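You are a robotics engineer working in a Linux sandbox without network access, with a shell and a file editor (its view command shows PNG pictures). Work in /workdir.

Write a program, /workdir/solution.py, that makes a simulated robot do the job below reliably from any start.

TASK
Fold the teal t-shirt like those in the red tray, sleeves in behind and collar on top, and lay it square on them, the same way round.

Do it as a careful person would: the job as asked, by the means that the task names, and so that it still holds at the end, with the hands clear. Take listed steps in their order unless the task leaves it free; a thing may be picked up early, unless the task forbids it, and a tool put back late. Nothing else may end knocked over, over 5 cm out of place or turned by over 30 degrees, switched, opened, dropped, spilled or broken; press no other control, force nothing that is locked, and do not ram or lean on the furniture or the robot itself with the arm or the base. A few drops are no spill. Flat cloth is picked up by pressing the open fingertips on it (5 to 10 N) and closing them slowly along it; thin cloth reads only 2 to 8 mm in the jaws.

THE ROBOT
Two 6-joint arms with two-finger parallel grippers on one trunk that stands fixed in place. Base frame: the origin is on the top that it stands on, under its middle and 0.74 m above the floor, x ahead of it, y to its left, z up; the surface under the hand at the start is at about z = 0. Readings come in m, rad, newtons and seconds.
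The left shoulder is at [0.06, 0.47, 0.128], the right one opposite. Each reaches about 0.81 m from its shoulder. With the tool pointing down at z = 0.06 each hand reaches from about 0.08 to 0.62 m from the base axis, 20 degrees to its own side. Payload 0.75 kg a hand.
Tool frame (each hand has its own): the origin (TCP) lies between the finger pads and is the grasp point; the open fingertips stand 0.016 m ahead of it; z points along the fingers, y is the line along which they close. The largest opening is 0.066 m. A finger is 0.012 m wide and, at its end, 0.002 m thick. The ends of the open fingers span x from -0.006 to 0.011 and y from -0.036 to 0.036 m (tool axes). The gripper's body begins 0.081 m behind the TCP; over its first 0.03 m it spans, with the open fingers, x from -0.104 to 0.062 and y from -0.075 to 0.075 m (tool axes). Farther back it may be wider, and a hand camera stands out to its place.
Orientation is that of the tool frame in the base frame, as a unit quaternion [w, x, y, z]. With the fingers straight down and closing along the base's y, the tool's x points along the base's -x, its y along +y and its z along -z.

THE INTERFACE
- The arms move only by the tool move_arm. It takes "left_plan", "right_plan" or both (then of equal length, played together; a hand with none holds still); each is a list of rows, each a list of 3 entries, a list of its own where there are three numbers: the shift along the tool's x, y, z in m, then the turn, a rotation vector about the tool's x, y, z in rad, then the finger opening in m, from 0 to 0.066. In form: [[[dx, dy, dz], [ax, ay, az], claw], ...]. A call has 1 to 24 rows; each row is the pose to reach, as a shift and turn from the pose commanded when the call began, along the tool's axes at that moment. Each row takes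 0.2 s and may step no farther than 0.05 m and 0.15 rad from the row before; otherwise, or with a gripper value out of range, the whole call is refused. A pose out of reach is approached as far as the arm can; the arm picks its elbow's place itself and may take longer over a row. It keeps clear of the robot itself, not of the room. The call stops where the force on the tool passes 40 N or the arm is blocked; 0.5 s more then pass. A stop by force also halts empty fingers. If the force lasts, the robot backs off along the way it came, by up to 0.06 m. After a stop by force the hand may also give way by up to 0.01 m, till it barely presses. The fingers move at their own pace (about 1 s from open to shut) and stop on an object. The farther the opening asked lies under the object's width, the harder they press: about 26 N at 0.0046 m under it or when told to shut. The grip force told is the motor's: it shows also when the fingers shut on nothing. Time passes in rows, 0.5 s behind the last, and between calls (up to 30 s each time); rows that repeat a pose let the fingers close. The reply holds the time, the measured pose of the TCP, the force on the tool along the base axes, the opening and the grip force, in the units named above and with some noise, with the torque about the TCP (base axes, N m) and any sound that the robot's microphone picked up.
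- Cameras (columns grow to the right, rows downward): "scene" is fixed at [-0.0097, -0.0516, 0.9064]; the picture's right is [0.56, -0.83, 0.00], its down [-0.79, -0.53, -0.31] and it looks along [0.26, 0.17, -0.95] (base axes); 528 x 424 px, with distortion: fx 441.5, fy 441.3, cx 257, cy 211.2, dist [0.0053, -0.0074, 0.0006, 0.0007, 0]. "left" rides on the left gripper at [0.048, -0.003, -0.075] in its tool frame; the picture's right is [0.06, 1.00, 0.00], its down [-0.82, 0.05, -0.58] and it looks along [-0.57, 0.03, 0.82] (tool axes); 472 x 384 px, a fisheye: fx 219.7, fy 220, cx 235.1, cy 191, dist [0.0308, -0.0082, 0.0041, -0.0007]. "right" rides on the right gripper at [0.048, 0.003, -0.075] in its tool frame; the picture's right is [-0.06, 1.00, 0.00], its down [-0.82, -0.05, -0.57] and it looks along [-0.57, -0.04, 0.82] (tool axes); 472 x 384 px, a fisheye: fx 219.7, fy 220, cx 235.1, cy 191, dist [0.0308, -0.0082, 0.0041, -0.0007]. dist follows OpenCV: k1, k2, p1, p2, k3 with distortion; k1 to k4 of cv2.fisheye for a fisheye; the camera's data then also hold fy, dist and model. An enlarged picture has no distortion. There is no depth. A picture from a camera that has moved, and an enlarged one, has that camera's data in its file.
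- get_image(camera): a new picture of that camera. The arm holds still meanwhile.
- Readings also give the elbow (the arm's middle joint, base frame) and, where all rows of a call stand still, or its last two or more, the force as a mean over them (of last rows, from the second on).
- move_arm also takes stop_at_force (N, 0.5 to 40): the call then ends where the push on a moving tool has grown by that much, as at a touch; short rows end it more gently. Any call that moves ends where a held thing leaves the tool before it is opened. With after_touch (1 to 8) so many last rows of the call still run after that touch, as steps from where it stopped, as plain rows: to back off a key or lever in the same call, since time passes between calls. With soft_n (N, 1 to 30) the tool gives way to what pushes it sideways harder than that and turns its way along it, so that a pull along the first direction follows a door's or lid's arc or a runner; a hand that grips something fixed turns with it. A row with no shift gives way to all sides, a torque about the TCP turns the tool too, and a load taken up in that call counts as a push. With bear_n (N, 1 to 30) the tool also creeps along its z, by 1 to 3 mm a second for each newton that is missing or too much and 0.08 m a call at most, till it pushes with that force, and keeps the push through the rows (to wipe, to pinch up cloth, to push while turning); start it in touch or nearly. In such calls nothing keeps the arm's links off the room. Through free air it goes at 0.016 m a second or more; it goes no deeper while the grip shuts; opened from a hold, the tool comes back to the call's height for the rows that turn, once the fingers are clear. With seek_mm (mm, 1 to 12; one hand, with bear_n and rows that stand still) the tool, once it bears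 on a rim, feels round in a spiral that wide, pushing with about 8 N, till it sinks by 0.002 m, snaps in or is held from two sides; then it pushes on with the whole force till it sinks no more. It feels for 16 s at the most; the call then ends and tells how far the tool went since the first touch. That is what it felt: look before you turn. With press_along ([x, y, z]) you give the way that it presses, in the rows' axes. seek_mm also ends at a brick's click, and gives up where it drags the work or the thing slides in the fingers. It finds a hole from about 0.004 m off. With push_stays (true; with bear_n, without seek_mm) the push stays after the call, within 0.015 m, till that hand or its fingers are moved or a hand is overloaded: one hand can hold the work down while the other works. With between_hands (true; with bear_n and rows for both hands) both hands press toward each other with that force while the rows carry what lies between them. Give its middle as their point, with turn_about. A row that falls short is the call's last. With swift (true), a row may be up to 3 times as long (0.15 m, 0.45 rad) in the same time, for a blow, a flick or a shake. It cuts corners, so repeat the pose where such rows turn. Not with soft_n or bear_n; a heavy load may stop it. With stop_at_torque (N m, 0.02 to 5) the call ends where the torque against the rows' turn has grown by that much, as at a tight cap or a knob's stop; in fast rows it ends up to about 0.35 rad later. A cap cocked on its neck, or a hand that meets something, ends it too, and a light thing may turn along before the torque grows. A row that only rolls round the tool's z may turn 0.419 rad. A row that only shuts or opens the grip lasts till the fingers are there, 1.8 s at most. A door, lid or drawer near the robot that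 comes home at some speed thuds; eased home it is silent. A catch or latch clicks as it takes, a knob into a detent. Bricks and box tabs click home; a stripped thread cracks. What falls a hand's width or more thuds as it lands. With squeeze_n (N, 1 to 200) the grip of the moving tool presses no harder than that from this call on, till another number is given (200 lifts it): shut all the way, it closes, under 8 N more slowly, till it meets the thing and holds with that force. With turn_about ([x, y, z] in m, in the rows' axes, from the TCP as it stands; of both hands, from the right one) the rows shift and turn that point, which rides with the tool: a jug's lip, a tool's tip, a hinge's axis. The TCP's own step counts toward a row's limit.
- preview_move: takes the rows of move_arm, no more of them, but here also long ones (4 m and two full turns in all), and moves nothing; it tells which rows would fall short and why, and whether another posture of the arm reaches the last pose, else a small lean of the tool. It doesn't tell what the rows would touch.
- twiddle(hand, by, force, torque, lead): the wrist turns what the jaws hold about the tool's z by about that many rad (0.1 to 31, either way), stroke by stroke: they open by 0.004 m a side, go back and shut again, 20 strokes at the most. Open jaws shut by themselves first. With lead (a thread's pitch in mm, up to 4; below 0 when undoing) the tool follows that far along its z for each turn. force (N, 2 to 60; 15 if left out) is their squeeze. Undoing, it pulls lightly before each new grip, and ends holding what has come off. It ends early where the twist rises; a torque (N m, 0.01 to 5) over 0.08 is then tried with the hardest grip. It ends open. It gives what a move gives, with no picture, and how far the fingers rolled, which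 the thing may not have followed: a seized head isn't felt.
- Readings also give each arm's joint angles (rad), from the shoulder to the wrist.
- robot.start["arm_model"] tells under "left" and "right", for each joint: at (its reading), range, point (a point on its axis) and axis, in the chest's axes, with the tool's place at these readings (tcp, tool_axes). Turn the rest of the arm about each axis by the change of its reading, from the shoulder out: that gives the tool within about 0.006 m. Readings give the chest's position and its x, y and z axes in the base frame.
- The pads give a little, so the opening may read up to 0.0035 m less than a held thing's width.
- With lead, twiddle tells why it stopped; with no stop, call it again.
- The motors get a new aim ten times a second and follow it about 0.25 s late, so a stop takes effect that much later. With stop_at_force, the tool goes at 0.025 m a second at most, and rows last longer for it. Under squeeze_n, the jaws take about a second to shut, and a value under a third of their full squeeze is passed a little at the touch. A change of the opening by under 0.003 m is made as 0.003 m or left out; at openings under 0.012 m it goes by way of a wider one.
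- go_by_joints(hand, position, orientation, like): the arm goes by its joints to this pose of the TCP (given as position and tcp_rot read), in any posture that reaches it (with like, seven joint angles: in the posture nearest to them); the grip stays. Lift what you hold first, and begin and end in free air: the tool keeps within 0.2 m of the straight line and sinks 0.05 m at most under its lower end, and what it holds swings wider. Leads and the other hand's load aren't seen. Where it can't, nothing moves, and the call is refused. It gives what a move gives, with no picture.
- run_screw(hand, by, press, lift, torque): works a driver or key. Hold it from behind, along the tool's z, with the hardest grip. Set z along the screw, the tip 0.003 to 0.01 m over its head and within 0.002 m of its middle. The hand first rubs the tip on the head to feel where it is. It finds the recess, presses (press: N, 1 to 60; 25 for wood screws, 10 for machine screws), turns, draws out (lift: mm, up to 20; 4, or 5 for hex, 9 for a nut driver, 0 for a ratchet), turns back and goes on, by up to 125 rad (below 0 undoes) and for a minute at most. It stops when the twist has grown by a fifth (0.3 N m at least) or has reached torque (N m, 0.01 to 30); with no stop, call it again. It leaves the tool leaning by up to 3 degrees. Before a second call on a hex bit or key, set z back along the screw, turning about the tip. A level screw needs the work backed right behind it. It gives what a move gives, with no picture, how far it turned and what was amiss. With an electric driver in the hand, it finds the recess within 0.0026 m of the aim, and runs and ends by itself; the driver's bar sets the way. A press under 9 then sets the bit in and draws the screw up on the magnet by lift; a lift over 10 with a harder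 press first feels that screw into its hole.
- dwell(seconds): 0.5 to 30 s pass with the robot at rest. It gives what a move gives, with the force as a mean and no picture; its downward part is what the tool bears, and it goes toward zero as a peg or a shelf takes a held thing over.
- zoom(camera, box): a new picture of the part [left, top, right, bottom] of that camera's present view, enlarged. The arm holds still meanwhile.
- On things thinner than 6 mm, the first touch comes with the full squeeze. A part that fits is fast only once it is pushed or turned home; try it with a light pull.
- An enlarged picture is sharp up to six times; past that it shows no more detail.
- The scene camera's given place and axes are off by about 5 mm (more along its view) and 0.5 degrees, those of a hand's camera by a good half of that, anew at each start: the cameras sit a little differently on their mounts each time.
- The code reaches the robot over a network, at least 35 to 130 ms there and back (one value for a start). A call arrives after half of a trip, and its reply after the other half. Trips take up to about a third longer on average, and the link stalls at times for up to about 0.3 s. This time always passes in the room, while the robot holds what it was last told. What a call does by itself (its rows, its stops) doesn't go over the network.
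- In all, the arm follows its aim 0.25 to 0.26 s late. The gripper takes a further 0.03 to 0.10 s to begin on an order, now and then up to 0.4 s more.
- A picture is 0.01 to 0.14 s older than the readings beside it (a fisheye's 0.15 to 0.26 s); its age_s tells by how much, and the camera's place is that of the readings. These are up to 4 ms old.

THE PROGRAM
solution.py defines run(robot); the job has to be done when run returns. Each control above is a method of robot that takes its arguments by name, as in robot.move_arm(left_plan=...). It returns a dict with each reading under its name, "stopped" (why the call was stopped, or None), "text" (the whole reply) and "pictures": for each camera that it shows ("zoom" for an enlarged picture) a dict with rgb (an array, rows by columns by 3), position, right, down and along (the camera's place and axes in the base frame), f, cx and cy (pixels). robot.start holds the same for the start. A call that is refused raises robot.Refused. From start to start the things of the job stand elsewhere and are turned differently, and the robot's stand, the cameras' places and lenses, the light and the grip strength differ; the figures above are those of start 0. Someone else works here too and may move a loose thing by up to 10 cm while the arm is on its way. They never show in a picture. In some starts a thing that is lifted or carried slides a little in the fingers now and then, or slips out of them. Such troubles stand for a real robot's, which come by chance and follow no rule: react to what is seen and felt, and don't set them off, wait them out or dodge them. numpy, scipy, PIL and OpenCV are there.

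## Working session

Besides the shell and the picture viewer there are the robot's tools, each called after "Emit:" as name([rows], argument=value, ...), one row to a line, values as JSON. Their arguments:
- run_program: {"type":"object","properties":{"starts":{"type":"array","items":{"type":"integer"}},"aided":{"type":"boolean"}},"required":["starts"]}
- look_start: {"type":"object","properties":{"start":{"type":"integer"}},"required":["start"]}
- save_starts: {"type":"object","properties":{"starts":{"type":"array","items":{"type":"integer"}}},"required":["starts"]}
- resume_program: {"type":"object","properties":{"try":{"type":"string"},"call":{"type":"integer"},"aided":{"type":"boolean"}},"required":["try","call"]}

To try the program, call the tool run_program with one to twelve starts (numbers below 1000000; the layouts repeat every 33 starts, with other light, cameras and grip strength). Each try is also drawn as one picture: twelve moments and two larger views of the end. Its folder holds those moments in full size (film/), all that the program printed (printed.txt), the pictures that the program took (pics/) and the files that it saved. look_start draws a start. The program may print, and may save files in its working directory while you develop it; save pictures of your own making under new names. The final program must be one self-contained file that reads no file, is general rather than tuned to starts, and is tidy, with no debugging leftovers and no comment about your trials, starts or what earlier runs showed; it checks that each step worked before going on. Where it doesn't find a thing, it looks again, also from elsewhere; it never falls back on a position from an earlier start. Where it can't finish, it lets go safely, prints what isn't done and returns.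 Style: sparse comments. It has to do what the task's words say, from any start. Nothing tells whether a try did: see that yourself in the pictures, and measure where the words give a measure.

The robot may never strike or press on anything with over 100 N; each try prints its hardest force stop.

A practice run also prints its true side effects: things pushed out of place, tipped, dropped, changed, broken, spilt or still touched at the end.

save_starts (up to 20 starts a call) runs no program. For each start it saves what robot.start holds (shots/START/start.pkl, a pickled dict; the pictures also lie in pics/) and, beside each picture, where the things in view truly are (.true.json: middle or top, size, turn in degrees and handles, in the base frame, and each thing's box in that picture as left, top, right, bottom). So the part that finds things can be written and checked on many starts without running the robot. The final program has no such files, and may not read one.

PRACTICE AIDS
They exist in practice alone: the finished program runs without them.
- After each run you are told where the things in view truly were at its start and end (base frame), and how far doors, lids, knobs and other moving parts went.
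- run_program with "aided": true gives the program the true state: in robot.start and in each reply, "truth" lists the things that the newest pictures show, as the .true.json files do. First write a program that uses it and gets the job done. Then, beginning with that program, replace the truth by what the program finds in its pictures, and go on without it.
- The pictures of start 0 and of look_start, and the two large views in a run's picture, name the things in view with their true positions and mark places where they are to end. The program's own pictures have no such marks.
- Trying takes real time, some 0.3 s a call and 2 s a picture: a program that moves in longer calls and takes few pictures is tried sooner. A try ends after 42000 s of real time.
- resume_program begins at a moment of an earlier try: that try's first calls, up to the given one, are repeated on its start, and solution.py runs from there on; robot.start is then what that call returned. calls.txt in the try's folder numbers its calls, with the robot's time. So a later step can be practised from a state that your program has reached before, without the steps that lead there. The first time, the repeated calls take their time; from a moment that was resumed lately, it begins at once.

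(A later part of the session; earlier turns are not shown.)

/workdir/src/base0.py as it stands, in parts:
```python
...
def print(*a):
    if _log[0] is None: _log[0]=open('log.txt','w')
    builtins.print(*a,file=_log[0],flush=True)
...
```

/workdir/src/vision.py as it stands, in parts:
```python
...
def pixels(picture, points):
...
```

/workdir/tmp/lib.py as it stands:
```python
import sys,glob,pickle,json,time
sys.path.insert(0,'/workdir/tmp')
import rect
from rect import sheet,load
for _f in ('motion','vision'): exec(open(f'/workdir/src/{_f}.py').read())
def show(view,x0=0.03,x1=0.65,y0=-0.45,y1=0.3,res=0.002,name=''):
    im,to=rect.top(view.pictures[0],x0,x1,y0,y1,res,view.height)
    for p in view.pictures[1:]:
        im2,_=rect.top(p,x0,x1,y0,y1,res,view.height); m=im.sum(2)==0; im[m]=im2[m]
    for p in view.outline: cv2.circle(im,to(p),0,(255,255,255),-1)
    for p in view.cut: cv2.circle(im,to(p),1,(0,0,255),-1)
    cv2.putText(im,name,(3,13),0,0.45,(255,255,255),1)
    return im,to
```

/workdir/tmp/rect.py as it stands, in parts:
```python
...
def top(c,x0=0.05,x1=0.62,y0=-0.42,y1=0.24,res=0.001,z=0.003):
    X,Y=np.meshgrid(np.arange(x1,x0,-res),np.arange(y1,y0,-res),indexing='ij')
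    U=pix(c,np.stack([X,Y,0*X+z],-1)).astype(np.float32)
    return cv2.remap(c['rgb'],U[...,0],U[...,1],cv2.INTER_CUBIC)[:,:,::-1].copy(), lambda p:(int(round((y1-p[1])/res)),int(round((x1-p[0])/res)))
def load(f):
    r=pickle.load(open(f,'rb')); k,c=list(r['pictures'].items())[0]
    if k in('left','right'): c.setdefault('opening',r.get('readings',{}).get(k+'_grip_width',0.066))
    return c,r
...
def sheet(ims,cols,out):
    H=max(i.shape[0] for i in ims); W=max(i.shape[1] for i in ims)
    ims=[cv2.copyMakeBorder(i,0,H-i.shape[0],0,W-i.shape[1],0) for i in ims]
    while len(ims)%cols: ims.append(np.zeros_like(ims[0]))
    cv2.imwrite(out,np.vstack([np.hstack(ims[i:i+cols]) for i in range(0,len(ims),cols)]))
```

```bash
cd /workdir && for d in runs/018_* runs/019_*; do echo == $d; grep -E "edges|drag|^bundle|SETB|pull|steer|INSP|^hem|^flat|moved|aim " $d/log.txt | grep -v "^  aim.*0\.[89][0-9]*$" | grep -v "^  aim.*1\.0$" | cut -c1-150; done | head -330
```

```text
== runs/018_start233
hem 0.0
hem 0.92327636
flat 0.1420071 sun 0.0 [ 0.208 -0.116] 0.07477242806101699
hem 0.9606509
flat 0.0038671063 sun 0.0 [ 0.088 -0.083] -0.03179336547018535
  pull 1 [0.155 0.07 ] [0.04 0.07] [0.043 0.074] True
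  pull -1 [0.157 0.07 ] [-0.04  0.07] [-0.044  0.073] True
  edges 1 [0.077 0.081 0.088 0.115 0.21  0.18  0.137]
  edges -1 [0.082 0.081 0.081 0.124 0.185 0.154 0.104]
  moved [ 0.001 -0.002  0.002  0.398] {1: array([0.188, 0.3  ]), -1: array([0.198, 0.275])}
  pull 1 [0.21  0.279] [0.028 0.325] [0.03  0.326] True
  pull -1 [0.205 0.255] [-0.018  0.3  ] [-0.019  0.3  ] True
  edges 1 [0.076 0.08  0.086 0.088 0.1   0.108 0.113]
  edges -1 [0.083 0.084 0.084 0.089 0.105 0.116 0.108]
drag 0.088 tops [0.411 0.392] gap 0.14688436159341936 panel [-0.01   0.087] 0.030759526070469168
  edges 1 [0.082 0.084 0.087 0.088 0.094 0.097 0.099]
  edges -1 [0.081 0.083 0.084 0.1   0.117 0.126 0.136]
bundle [ 0.236 -0.098] -2.397107969977304 0.19504349943148397 0.21663335527487754
INSPECT [0.001 0.004] 3.1 [0.197 0.209] 0.018 (np.float32(0.01804999), (np.float64(0.016000000000000035), np.float64(0.07800000000000001))) 21 {'name'
== runs/018_start237
hem 0.0
hem 0.93759173
flat 0.13031943 sun 0.0 [ 0.201 -0.07 ] -0.05822612762009339
hem 0.97200304
flat 0.0057837595 sun 0.0 [ 0.089 -0.086] -0.0031876193026216504
  pull 1 [0.16 0.05] [0.044 0.05 ] [0.048 0.052] True
  pull -1 [0.159 0.05 ] [-0.044  0.05 ] [-0.046  0.052] True
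  edges 1 [0.078 0.084 0.098 0.116 0.179 0.173 0.145]
  edges -1 [0.089 0.091 0.095 0.109 0.174 0.168 0.123]
  moved [-0.006 -0.008  0.007  0.392] {1: array([0.199, 0.3  ]), -1: array([0.194, 0.295])}
  pull 1 [0.175 0.3  ] [0.017 0.3  ] [0.02  0.298] True
  pull -1 [0.182 0.286] [-0.022  0.295] [-0.024  0.292] True
  edges 1 [0.079 0.088 0.094 0.098 0.089 0.086 0.081]
  edges -1 [0.086 0.087 0.093 0.089 0.09  0.089 0.087]
drag 0.11899999999999998 tops [0.426 0.421] gap 0.11114193372867755 panel [-0.01   0.119] -0.03588202835315757
  edges 1 [0.083 0.089 0.098 0.099 0.086 0.078 0.073]
  edges -1 [0.082 0.088 0.094 0.098 0.109 0.113 0.116]
bundle [ 0.264 -0.097] 0.49488626026720156 0.1852705363838231 0.21808441568638381
INSPECT [ 0.005 -0.   ] 4.5 [0.183 0.21 ] 0.012 (np.float32(0.013750003), (np.float64(-0.024), np.float64(0.11400000000000005))) 11 {'name': 'teal t-s
== runs/018_start240
hem 0.0
hem 0.86602575
flat 0.15898304 sun 0.0 [ 0.224 -0.112] 0.07136035733247992
hem 0.93769145
flat 0.006415387 sun 0.0 [ 0.08  -0.095] 0.059331949273760315
  pull 1 [0.156 0.06 ] [0.04 0.06] [0.041 0.062] True
  pull -1 [0.158 0.06 ] [-0.04  0.06] [-0.045  0.064] True
  edges 1 [0.086 0.088 0.092 0.11  0.224 0.181 0.139]
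  edges -1 [0.082 0.082 0.088 0.108 0.198 0.163 0.117]
  moved [ 0.003 -0.003  0.005  0.397] {1: array([0.229, 0.3  ]), -1: array([0.222, 0.3  ])}
  pull 1 [0.209 0.268] [-0.013  0.31 ] [-0.012  0.31 ] True
  pull -1 [0.202 0.257] [0.006 0.31 ] [0.003 0.31 ] True
  edges 1 [0.081 0.083 0.087 0.092 0.09  0.087 0.092]
  edges -1 [0.084 0.085 0.088 0.088 0.095 0.101 0.11 ]
drag 0.12300000000000004 tops [0.42  0.401] gap 0.13400199475536076 panel [0.004 0.124] -0.02563540852167767
  edges 1 [0.084 0.085 0.092 0.097 0.095 0.095 0.094]
  edges -1 [0.082 0.086 0.091 0.098 0.104 0.106 0.109]
bundle [ 0.245 -0.089] 8.121901429027531 0.19715169267505833 0.23062686738116683
INSPECT [-0.019  0.001] -4.5 [0.18  0.224] 0.032 (np.float32(0.032094564), (np.float64(-0.01199999999999999), np.float64(0.09800000000000003))) 73 {'n
== runs/018_start245
hem 0.0
hem 0.929339
flat 0.13434976 sun 0.0 [ 0.2   -0.054] -0.05616390801240412
hem 0.93041646
flat 0.0032132468 sun 0.0 [ 0.095 -0.074] -0.013156341692197019
  pull 1 [0.153 0.07 ] [0.036 0.07 ] [0.04 0.07] True
  pull -1 [0.156 0.07 ] [-0.036  0.07 ] [-0.04   0.072] True
  edges 1 [0.084 0.085 0.085 0.093 0.176 0.165 0.126]
  edges -1 [0.09  0.088 0.093 0.118 0.187 0.173 0.125]
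  moved [-0.003 -0.005  0.005  0.395] {1: array([0.187, 0.3  ]), -1: array([0.198, 0.292])}
  pull 1 [0.171 0.292] [0.037 0.325] [0.037 0.325] True
  pull -1 [0.192 0.274] [-0.026  0.317] [-0.03   0.316] True
  edges 1 [0.083 0.085 0.086 0.088 0.088 0.085 0.085]
  edges -1 [0.086 0.09  0.095 0.097 0.106 0.116 0.12 ]
drag 0.11399999999999999 tops [0.418 0.404] gap 0.14590139670820543 panel [-0.011  0.114] -0.043562167228169635
  edges 1 [0.084 0.087 0.09  0.095 0.091 0.087 0.082]
  edges -1 [0.085 0.086 0.091 0.097 0.111 0.125 0.138]
bundle [ 0.262 -0.106] -1.973699348054186 0.1898256437742175 0.22853170626639513
INSPECT [ 0.022 -0.001] 7.2 [0.19  0.221] 0.032 (np.float32(0.03298974), (np.float64(0.02000000000000004), np.float64(0.07))) 9 {'name': 'teal t-shirt
== runs/018_start248
hem 0.0
hem 0.9217181
flat 0.14909726 sun 0.0 [ 0.202 -0.105] -0.011561652367318953
hem 0.9276777
flat 0.0075038266 sun 0.0 [ 0.082 -0.081] -0.02977164211164019
  pull 1 [0.154 0.06 ] [0.04 0.06] [0.042 0.062] True
  pull -1 [0.157 0.06 ] [-0.04  0.06] [-0.044  0.06 ] True
  edges 1 [0.077 0.084 0.092 0.109 0.223 0.185 0.144]
  edges -1 [0.096 0.097 0.095 0.125 0.182 0.166 0.12 ]
  moved [-0.008 -0.005  0.003  0.395] {1: array([0.237, 0.299]), -1: array([0.203, 0.278])}
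  pull 1 [0.218 0.273] [-0.021  0.309] [-0.018  0.31 ] True
  pull -1 [0.189 0.255] [-0.013  0.288] [-0.017  0.286] True
  edges 1 [0.084 0.088 0.092 0.094 0.092 0.09  0.084]
  edges -1 [0.091 0.091 0.091 0.091 0.097 0.105 0.113]
drag 0.11500000000000002 tops [0.422 0.405] gap 0.1620956720468114 panel [-0.     0.116] 0.04612111601451119
  edges 1 [0.084 0.089 0.094 0.091 0.085 0.078 0.072]
  edges -1 [0.087 0.09  0.095 0.102 0.117 0.127 0.139]
bundle [ 0.236 -0.088] 4.883803297195952 0.18410764303635332 0.23551428769702204
INSPECT [0.005 0.001] 0.9 [0.193 0.23 ] 0.018 (np.float32(0.030089078), (np.float64(0.008000000000000028), np.float64(0.07))) 0 {'name': 'teal t-shirt
== runs/018_start260
hem 0.0
hem 0.87735015
flat 0.14598322 sun 0.0 [ 0.198 -0.096] -0.02200892145993439
hem 0.9282163
flat 0.0037715123 sun 0.0 [ 0.082 -0.076] 0.017217491462225613
  pull 1 [0.151 0.05 ] [0.04 0.05] [0.043 0.054] True
  pull -1 [0.158 0.05 ] [-0.04  0.05] [-0.044  0.051] True
  edges 1 [0.081 0.087 0.093 0.116 0.191 0.182 0.133]
  edges -1 [0.092 0.093 0.104 0.131 0.191 0.168 0.114]
  moved [-0.005 -0.003  0.003  0.397] {1: array([0.197, 0.293]), -1: array([0.198, 0.284])}
  pull 1 [0.19  0.281] [0.027 0.303] [0.03  0.304] True
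  pull -1 [0.189 0.261] [-0.026  0.294] [-0.029  0.292] True
  edges 1 [0.085 0.09  0.096 0.099 0.098 0.104 0.109]
  edges -1 [0.087 0.089 0.089 0.086 0.099 0.109 0.113]
drag 0.11699999999999997 tops [0.412 0.397] gap 0.16446411674074457 panel [0.002 0.118] 0.02563540852167767
  edges 1 [0.085 0.091 0.097 0.099 0.089 0.079 0.045]
  edges -1 [0.086 0.09  0.096 0.108 0.136 0.162 0.161]
bundle [ 0.261 -0.072] 2.0726216165341738 0.2078006088199161 0.2208307931689992
INSPECT [ 0.013 -0.011] 4.6 [0.192 0.22 ] 0.024 (np.float32(0.014325675), (np.float64(0.02200000000000004), np.float64(0.11400000000000005))) 17 {'nam
== runs/019_start264
SETBACK an arm was stopped on its way time_s: 32.0
== runs/019_start265
hem 0.0
hem 0.929752
flat 0.14110593 sun 0.0 [ 0.204 -0.123] -0.014845404145854429
hem 0.9914154
flat 0.0076152333 sun 0.0 [ 0.08  -0.086] 0.02111389034156041
  pull 1 [0.157 0.06 ] [0.042 0.06 ] [0.046 0.064] True
  pull -1 [0.158 0.06 ] [-0.042  0.06 ] [-0.045  0.063] True
  edges 1 [0.089 0.093 0.095 0.118 0.194 0.183 0.149]
  edges -1 [0.092 0.091 0.098 0.12  0.217 0.169 0.127]
  moved [-0.001 -0.005  0.006  0.395]
  pull 1 [0.19  0.289] [0.01  0.299] [0.009 0.296] True
  pull -1 [0.207 0.269] [0.007 0.279] [0.004 0.277] True
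  moved [-0.002  0.    -0.002  0.4  ]
  edges 1 [0.09  0.094 0.094 0.091 0.088 0.088 0.086]
  edges -1 [0.089 0.091 0.099 0.098 0.096 0.096 0.095]
drag 0.115 tops [0.427 0.415] gap 0.1387431374126349 panel [0.016 0.116] -0.07932040565035248
  edges 1 [0.093 0.098 0.103 0.102 0.081 0.066 0.057]
  edges -1 [0.09  0.097 0.1   0.103 0.112 0.138 0.15 ]
bundle [ 0.257 -0.068] 0.786070645037452 0.1958607931387281 0.22249729583040015
  steer -0.08 [-0.    0.01] [0.    0.075] 0.0 end 0.049999999999999975 hands [ 0.001 -0.042]
  steer -0.098 [0.014 0.01 ] [0.    0.075] -12.5 end 0.049999999999999975 hands [ 0.001 -0.077]
  steer None [0.027 0.01 ] [0.    0.075] -23.7 end 0.049999999999999975 hands [ 0.    -0.094]
INSPECT [-0.006 -0.001] -7.4 [0.191 0.213] 0.014 (np.float32(0.016660849), (np.float64(0.024000000000000042), np.float64(0.10400000000000004))) 31 {'n
INSPECT [-0.005  0.   ] -5.6 [0.191 0.21 ] 0.014 (np.float32(0.019221867), (np.float64(0.024000000000000042), np.float64(0.10600000000000004))) 51 {'n
== runs/019_start267
hem 0.0
hem 0.9264826
flat 0.14349073 sun 0.0 [ 0.194 -0.101] 0.0014362966672218569
hem 0.9638334
flat 0.0028384416 sun 0.0 [ 0.082 -0.078] -0.0038784781782897995
  pull 1 [0.156 0.06 ] [0.042 0.06 ] [0.044 0.063] True
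  pull -1 [0.157 0.06 ] [-0.042  0.06 ] [-0.048  0.062] True
  edges 1 [0.081 0.084 0.09  0.107 0.185 0.178 0.133]
  edges -1 [0.103 0.103 0.11  0.128 0.196 0.172 0.126]
  moved [-0.011 -0.002 -0.001  0.398]
  pull 1 [0.189 0.291] [0.011 0.301] [0.012 0.301] True
  pull -1 [0.19  0.258] [-0.01   0.268] [-0.011  0.267] True
  moved [ 0.     0.    -0.006  0.4  ]
  edges 1 [0.092 0.094 0.1   0.105 0.102 0.105 0.104]
  edges -1 [0.093 0.097 0.097 0.092 0.091 0.095 0.097]
drag 0.11699999999999999 tops [0.416 0.404] gap 0.14876468813544452 panel [-0.001  0.118] -0.03844259002118777
  edges 1 [0.092 0.094 0.099 0.103 0.114 0.122 0.131]
  edges -1 [0.092 0.096 0.1   0.102 0.093 0.091 0.088]
bundle [ 0.271 -0.095] -3.258820528529528 0.19985479304813594 0.22002741551016836
  steer -0.08 [0.006 0.01 ] [0.015 0.075] 7.8 end 0.144 hands [ 0.002 -0.041]
  steer -0.098 [0.004 0.01 ] [0.012 0.075] 6.5 end 0.12100000000000001 hands [ 0.002 -0.076]
  steer None [0.002 0.01 ] [0.009 0.075] 6.2 end 0.10700000000000001 hands [ 0.001 -0.095]
INSPECT [ 0.007 -0.007] -7.4 [0.205 0.208] 0.021 (np.float32(0.024132648), (np.float64(-0.01199999999999999), np.float64(0.11400000000000005))) 23 {'n
INSPECT [ 0.007 -0.008] -7.7 [0.206 0.209] 0.023 (np.float32(0.023845201), (np.float64(2.0816681711721685e-17), np.float64(0.10800000000000004))) 19 {
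== runs/019_start269
hem 0.0
hem 0.95687985
flat 0.14894319 sun 0.0 [ 0.206 -0.087] 0.003825648632248724
hem 0.92634875
flat 0.002869147 sun 0.0 [ 0.089 -0.083] 0.031074250268223753
  pull 1 [0.153 0.06 ] [0.042 0.06 ] [0.044 0.062] True
  pull -1 [0.154 0.06 ] [-0.042  0.06 ] [-0.046  0.062] True
  edges 1 [0.082 0.083 0.089 0.115 0.178 0.173 0.14 ]
  edges -1 [0.101 0.098 0.098 0.124 0.196 0.174 0.129]
  moved [-0.008 -0.004 -0.004  0.396]
  pull 1 [0.183 0.293] [0.021 0.298] [0.023 0.296] True
  pull -1 [0.183 0.268] [-0.021  0.273] [-0.024  0.271] True
  moved [0.    0.    0.002 0.4  ]
  edges 1 [0.09  0.09  0.098 0.096 0.088 0.086 0.084]
  edges -1 [0.093 0.093 0.098 0.097 0.089 0.083 0.083]
drag 0.11099999999999999 tops [0.425 0.413] gap 0.14534931464696005 panel [-0.018  0.112] -0.002564096944789984
  edges 1 [0.093 0.093 0.099 0.099 0.105 0.112 0.   ]
  edges -1 [ 0.092  0.094  0.098  0.098  0.052  0.004 -0.   ]
bundle [ 0.265 -0.103] -4.361984235978549 0.18862772754715246 0.21338926029484667
  steer -0.08 [0.   0.01] [0.001 0.075] 1.0 end 0.13 hands [ 0.001 -0.041]
  steer -0.098 [0.   0.01] [0.    0.075] 0.1 end 0.11100000000000003 hands [ 0.002 -0.077]
  steer None [0.013 0.01 ] [0.001 0.075] -10.6 end 0.10300000000000002 hands [ 0.001 -0.094]
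INSPECT [-0.003 -0.006] -1.0 [0.186 0.217] 0.012 (np.float32(0.023720842), (np.float64(-0.0059999999999999845), np.float64(0.11200000000000004))) 0 {'
INSPECT [-0.002 -0.006] -1.0 [0.186 0.218] 0.012 (np.float32(0.026348481), (np.float64(-0.001999999999999981), np.float64(0.11400000000000005))) 11 {'
== runs/019_start271
SETBACK an arm was stopped on its way time_s: 34.0
== runs/019_start272
hem 0.0
  aim right [ 0.501 -0.034] [0. 0.] 0.0
SETBACK the cloth is not where it was seen time_s: 10.3
== runs/019_start279
SETBACK an arm was stopped on its way time_s: 34.0
== runs/019_start283
hem 0.0
hem 0.8951678
flat 0.15418741 sun 0.0 [ 0.213 -0.117] 0.0596836416690703
hem 0.98183334
flat 0.0038898736 sun 0.0 [ 0.089 -0.071] 0.027157888678481026
  pull 1 [0.157 0.06 ] [0.042 0.06 ] [0.043 0.062] True
  pull -1 [0.158 0.06 ] [-0.042  0.06 ] [-0.046  0.06 ] True
  edges 1 [0.082 0.083 0.087 0.093 0.2   0.172 0.138]
  edges -1 [0.095 0.092 0.087 0.126 0.18  0.162 0.125]
  moved [-0.004 -0.003 -0.005  0.397]
  pull 1 [0.208 0.271] [-0.008  0.286] [-0.006  0.287] True
  pull -1 [0.187 0.255] [-0.013  0.27 ] [-0.015  0.268] True
  moved [ 0.004 -0.001 -0.006  0.399]
  edges 1 [0.081 0.085 0.093 0.099 0.097 0.096 0.094]
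  edges -1 [0.094 0.09  0.084 0.088 0.085 0.089 0.092]
drag 0.11000000000000003 tops [0.423 0.409] gap 0.1477518048630197 panel [-0.013  0.108] 0.00256409694478954
  edges 1 [0.085 0.088 0.091 0.093 0.087 0.079 0.066]
  edges -1 [0.087 0.087 0.092 0.1   0.111 0.118 0.125]
bundle [ 0.265 -0.088] 0.9992940251966872 0.18867061886598266 0.21483315118020174
  steer -0.08 [0.011 0.01 ] [0.019 0.075] 6.9 end 0.14100000000000004 hands [ 0.    -0.041]
  steer -0.098 [0.01 0.01] [0.013 0.075] 2.8 end 0.124 hands [ 0.001 -0.076]
  steer None [0.004 0.01 ] [0.008 0.075] 3.2 end 0.108 hands [ 0.001 -0.095]
INSPECT [ 0.008 -0.004] -0.9 [0.187 0.213] 0.012 (np.float32(0.018924702), (np.float64(0.012000000000000031), np.float64(0.11400000000000005))) 28 {'n
INSPECT [ 0.008 -0.006] -2.4 [0.187 0.215] 0.014 (np.float32(0.013691333), (np.float64(0.012000000000000031), np.float64(0.11400000000000005))) 29 {'n
== runs/019_start292
hem 0.0
hem 0.8859135
flat 0.14922479 sun 0.0 [ 0.211 -0.1  ] 0.029034780239182715
hem 0.9187482
flat 0.0022940477 sun 0.0 [ 0.089 -0.07 ] 0.014877221393373974
  pull 1 [0.155 0.06 ] [0.042 0.06 ] [0.048 0.063] True
  pull -1 [0.156 0.06 ] [-0.042  0.06 ] [-0.047  0.062] True
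  edges 1 [0.079 0.085 0.092 0.116 0.199 0.181 0.139]
  edges -1 [0.083 0.082 0.087 0.123 0.192 0.167 0.114]
  moved [ 0.001 -0.004 -0.002  0.396]
  pull 1 [0.204 0.28 ] [0.   0.29] [-0.     0.291] True
  pull -1 [0.193 0.263] [-0.011  0.273] [-0.015  0.271] True
  moved [ 0.     0.    -0.001  0.4  ]
  edges 1 [0.078 0.082 0.09  0.091 0.095 0.097 0.094]
  edges -1 [0.085 0.085 0.085 0.099 0.1   0.1   0.099]
drag 0.10800000000000001 tops [0.415 0.404] gap 0.15431287992179063 panel [0.    0.108] -0.005128160174234342
  edges 1 [0.08  0.083 0.089 0.092 0.086 0.079 0.065]
  edges -1 [0.082 0.084 0.09  0.101 0.124 0.141 0.123]
bundle [ 0.254 -0.071] -4.58252834060852 0.19015283822230264 0.22202614711792776
  steer -0.08 [-0.001  0.01 ] [0.003 0.075] 3.8 end 0.141 hands [ 0.    -0.042]
  steer -0.098 [0.001 0.01 ] [0.001 0.075] -0.1 end 0.12399999999999999 hands [ 0.001 -0.077]
  steer None [0.002 0.01 ] [0.004 0.075] 1.5 end 0.11199999999999997 hands [ 0.    -0.095]
INSPECT [ 0.005 -0.003] -3.3 [0.188 0.222] 0.011 (np.float32(0.0093329605), (np.float64(0.02200000000000004), np.float64(0.07200000000000001))) 8 {'na
INSPECT [ 0.006 -0.006] -2.4 [0.189 0.228] 0.019 (np.float32(0.022600066), (np.float64(0.004000000000000024), np.float64(0.11400000000000005))) 15 {'n
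```

```bash
cd /workdir && rm -f tmp/v.png && python3 - <<'E'
import sys,pickle; sys.path.insert(0,'tmp')
from rect import *
import numpy as np,cv2
ims=[]
for n in (0,7,15):
    c=pickle.load(open(f'shots/{n}/start.pkl','rb'))['pictures']['scene']
    im,to=top(c,-0.05,0.7,-0.6,0.35,0.0018,0.004)
    cv2.circle(im,to((.36,-.26)),int(.19/.0018),(255,255,255),1); cv2.circle(im,to((.06,-.47)),int(.08/.0018),(0,255,255),1)
    ims.append(im)
sheet(ims,3,'tmp/v.png')
E
```

```text
(no output)
```

View /workdir/tmp/v.png

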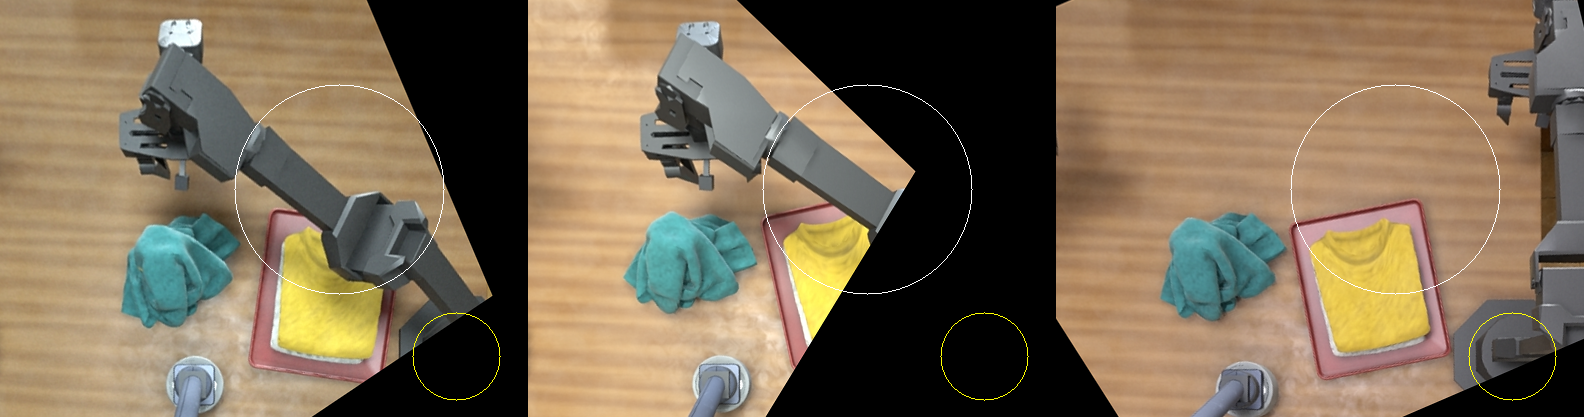

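```bash
cd /workdir && cat > tmp/t_fov.py <<'E'
exec(open('/workdir/tmp/lib.py').read())
cs=[]
for f in glob.glob('/workdir/shots/*/start.pkl'):
    n=int(f.split('/')[-2]); cs.append((n,pickle.load(open(f,'rb'))['pictures']['scene']))
for d in glob.glob('/workdir/runs/*'):
    fs=sorted(glob.glob(d+'/r*_scene.pkl'))
    n=int(d.split('start')[-1])
    if fs and n not in [c[0] for c in cs]: cs.append((n,load(fs[0])[0]))
print(len(cs))
def vis(c,x0,x1,y0,y1,z):
    P=np.stack(np.meshgrid(np.linspace(x0,x1,12),np.linspace(y0,y1,12),[z]),-1).reshape(-1,3); u,v=pixels(c,P); h,w=c['rgb'].shape[:2]
    return np.mean((u>1)&(u<w-2)&(v>1)&(v<h-2))
out=[]
for n,c in cs:
    s=-1 if n%33 in(0,7,15) else 1
    out.append((n,s,vis(c,.17,.36,-s*.085-.12,-s*.085+.12,0),vis(c,.07,.52,-s*.085-.23,-s*.085+.23,0),vis(c,.24,.47,s*.175-.1,s*.175+.1,.06)))
out=np.array(out)
for k,nm in((2,'panel'),(3,'shirt'),(4,'pile')): print(nm,[(int(o[0]),round(o[k],2)) for o in out if o[k]<.97])
E
python3 tmp/t_fov.py; ls runs/019_start269/pics | head; cat runs/019_start269/calls.txt | tail -5; python3 -c "
import json;print(json.load(open('/workdir/runs/019_start269/pics/'+sorted(__import__('os').listdir('/workdir/runs/019_start269/pics'))[0])))"
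```

```text
72
panel [(271, np.float64(0.78))]
shirt [(8, np.float64(0.94)), (26, np.float64(0.87)), (27, np.float64(0.92)), (25, np.float64(0.94)), (6, np.float64(0.95)), (29, np.float64(0.94)), (31, np.float64(0.89)), (20, np.float64(0.95)), (10, np.float64(0.93)), (28, np.float64(0.94)), (269, np.float64(0.9)), (146, np.float64(0.91)), (141, np.float64(0.95)), (138, np.float64(0.86)), (272, np.float64(0.97)), (182, np.float64(0.85)), (271, np.float64(0.55)), (245, np.float64(0.97)), (171, np.float64(0.96)), (237, np.float64(0.95)), (161, np.float64(0.94)), (200, np.float64(0.87)), (194, np.float64(0.96))]
pile [(3, np.float64(0.93)), (8, np.float64(0.79)), (9, np.float64(0.81)), (11, np.float64(0.81)), (7, np.float64(0.94)), (271, np.float64(0.69)), (171, np.float64(0.85)), (265, np.float64(0.68))]
000_left.json
000_left.png
000_right.json
000_right.png
000_scene.json
000_scene.png
002_scene.json
002_scene.png
004_left.json
004_left.png
175 239.3 s move_arm
176 239.4 s get_image
177 241.6 s move_arm
178 241.7 s get_image
179 241.8 s zoom
{'position': [0.2296, 0.0769, 0.3557], 'right': [-0.0545, 0.9984, 0.0127], 'down': [0.8199, 0.0375, 0.5713], 'along': [0.5699, 0.0415, -0.8206], 'f': 219.7, 'cx': 235.1, 'cy': 191.0, 'fy': 220.0, 'dist': [0.0308, -0.0082, 0.0041, -0.0007], 'model': 'fisheye', 'age_s': 0.197}
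```

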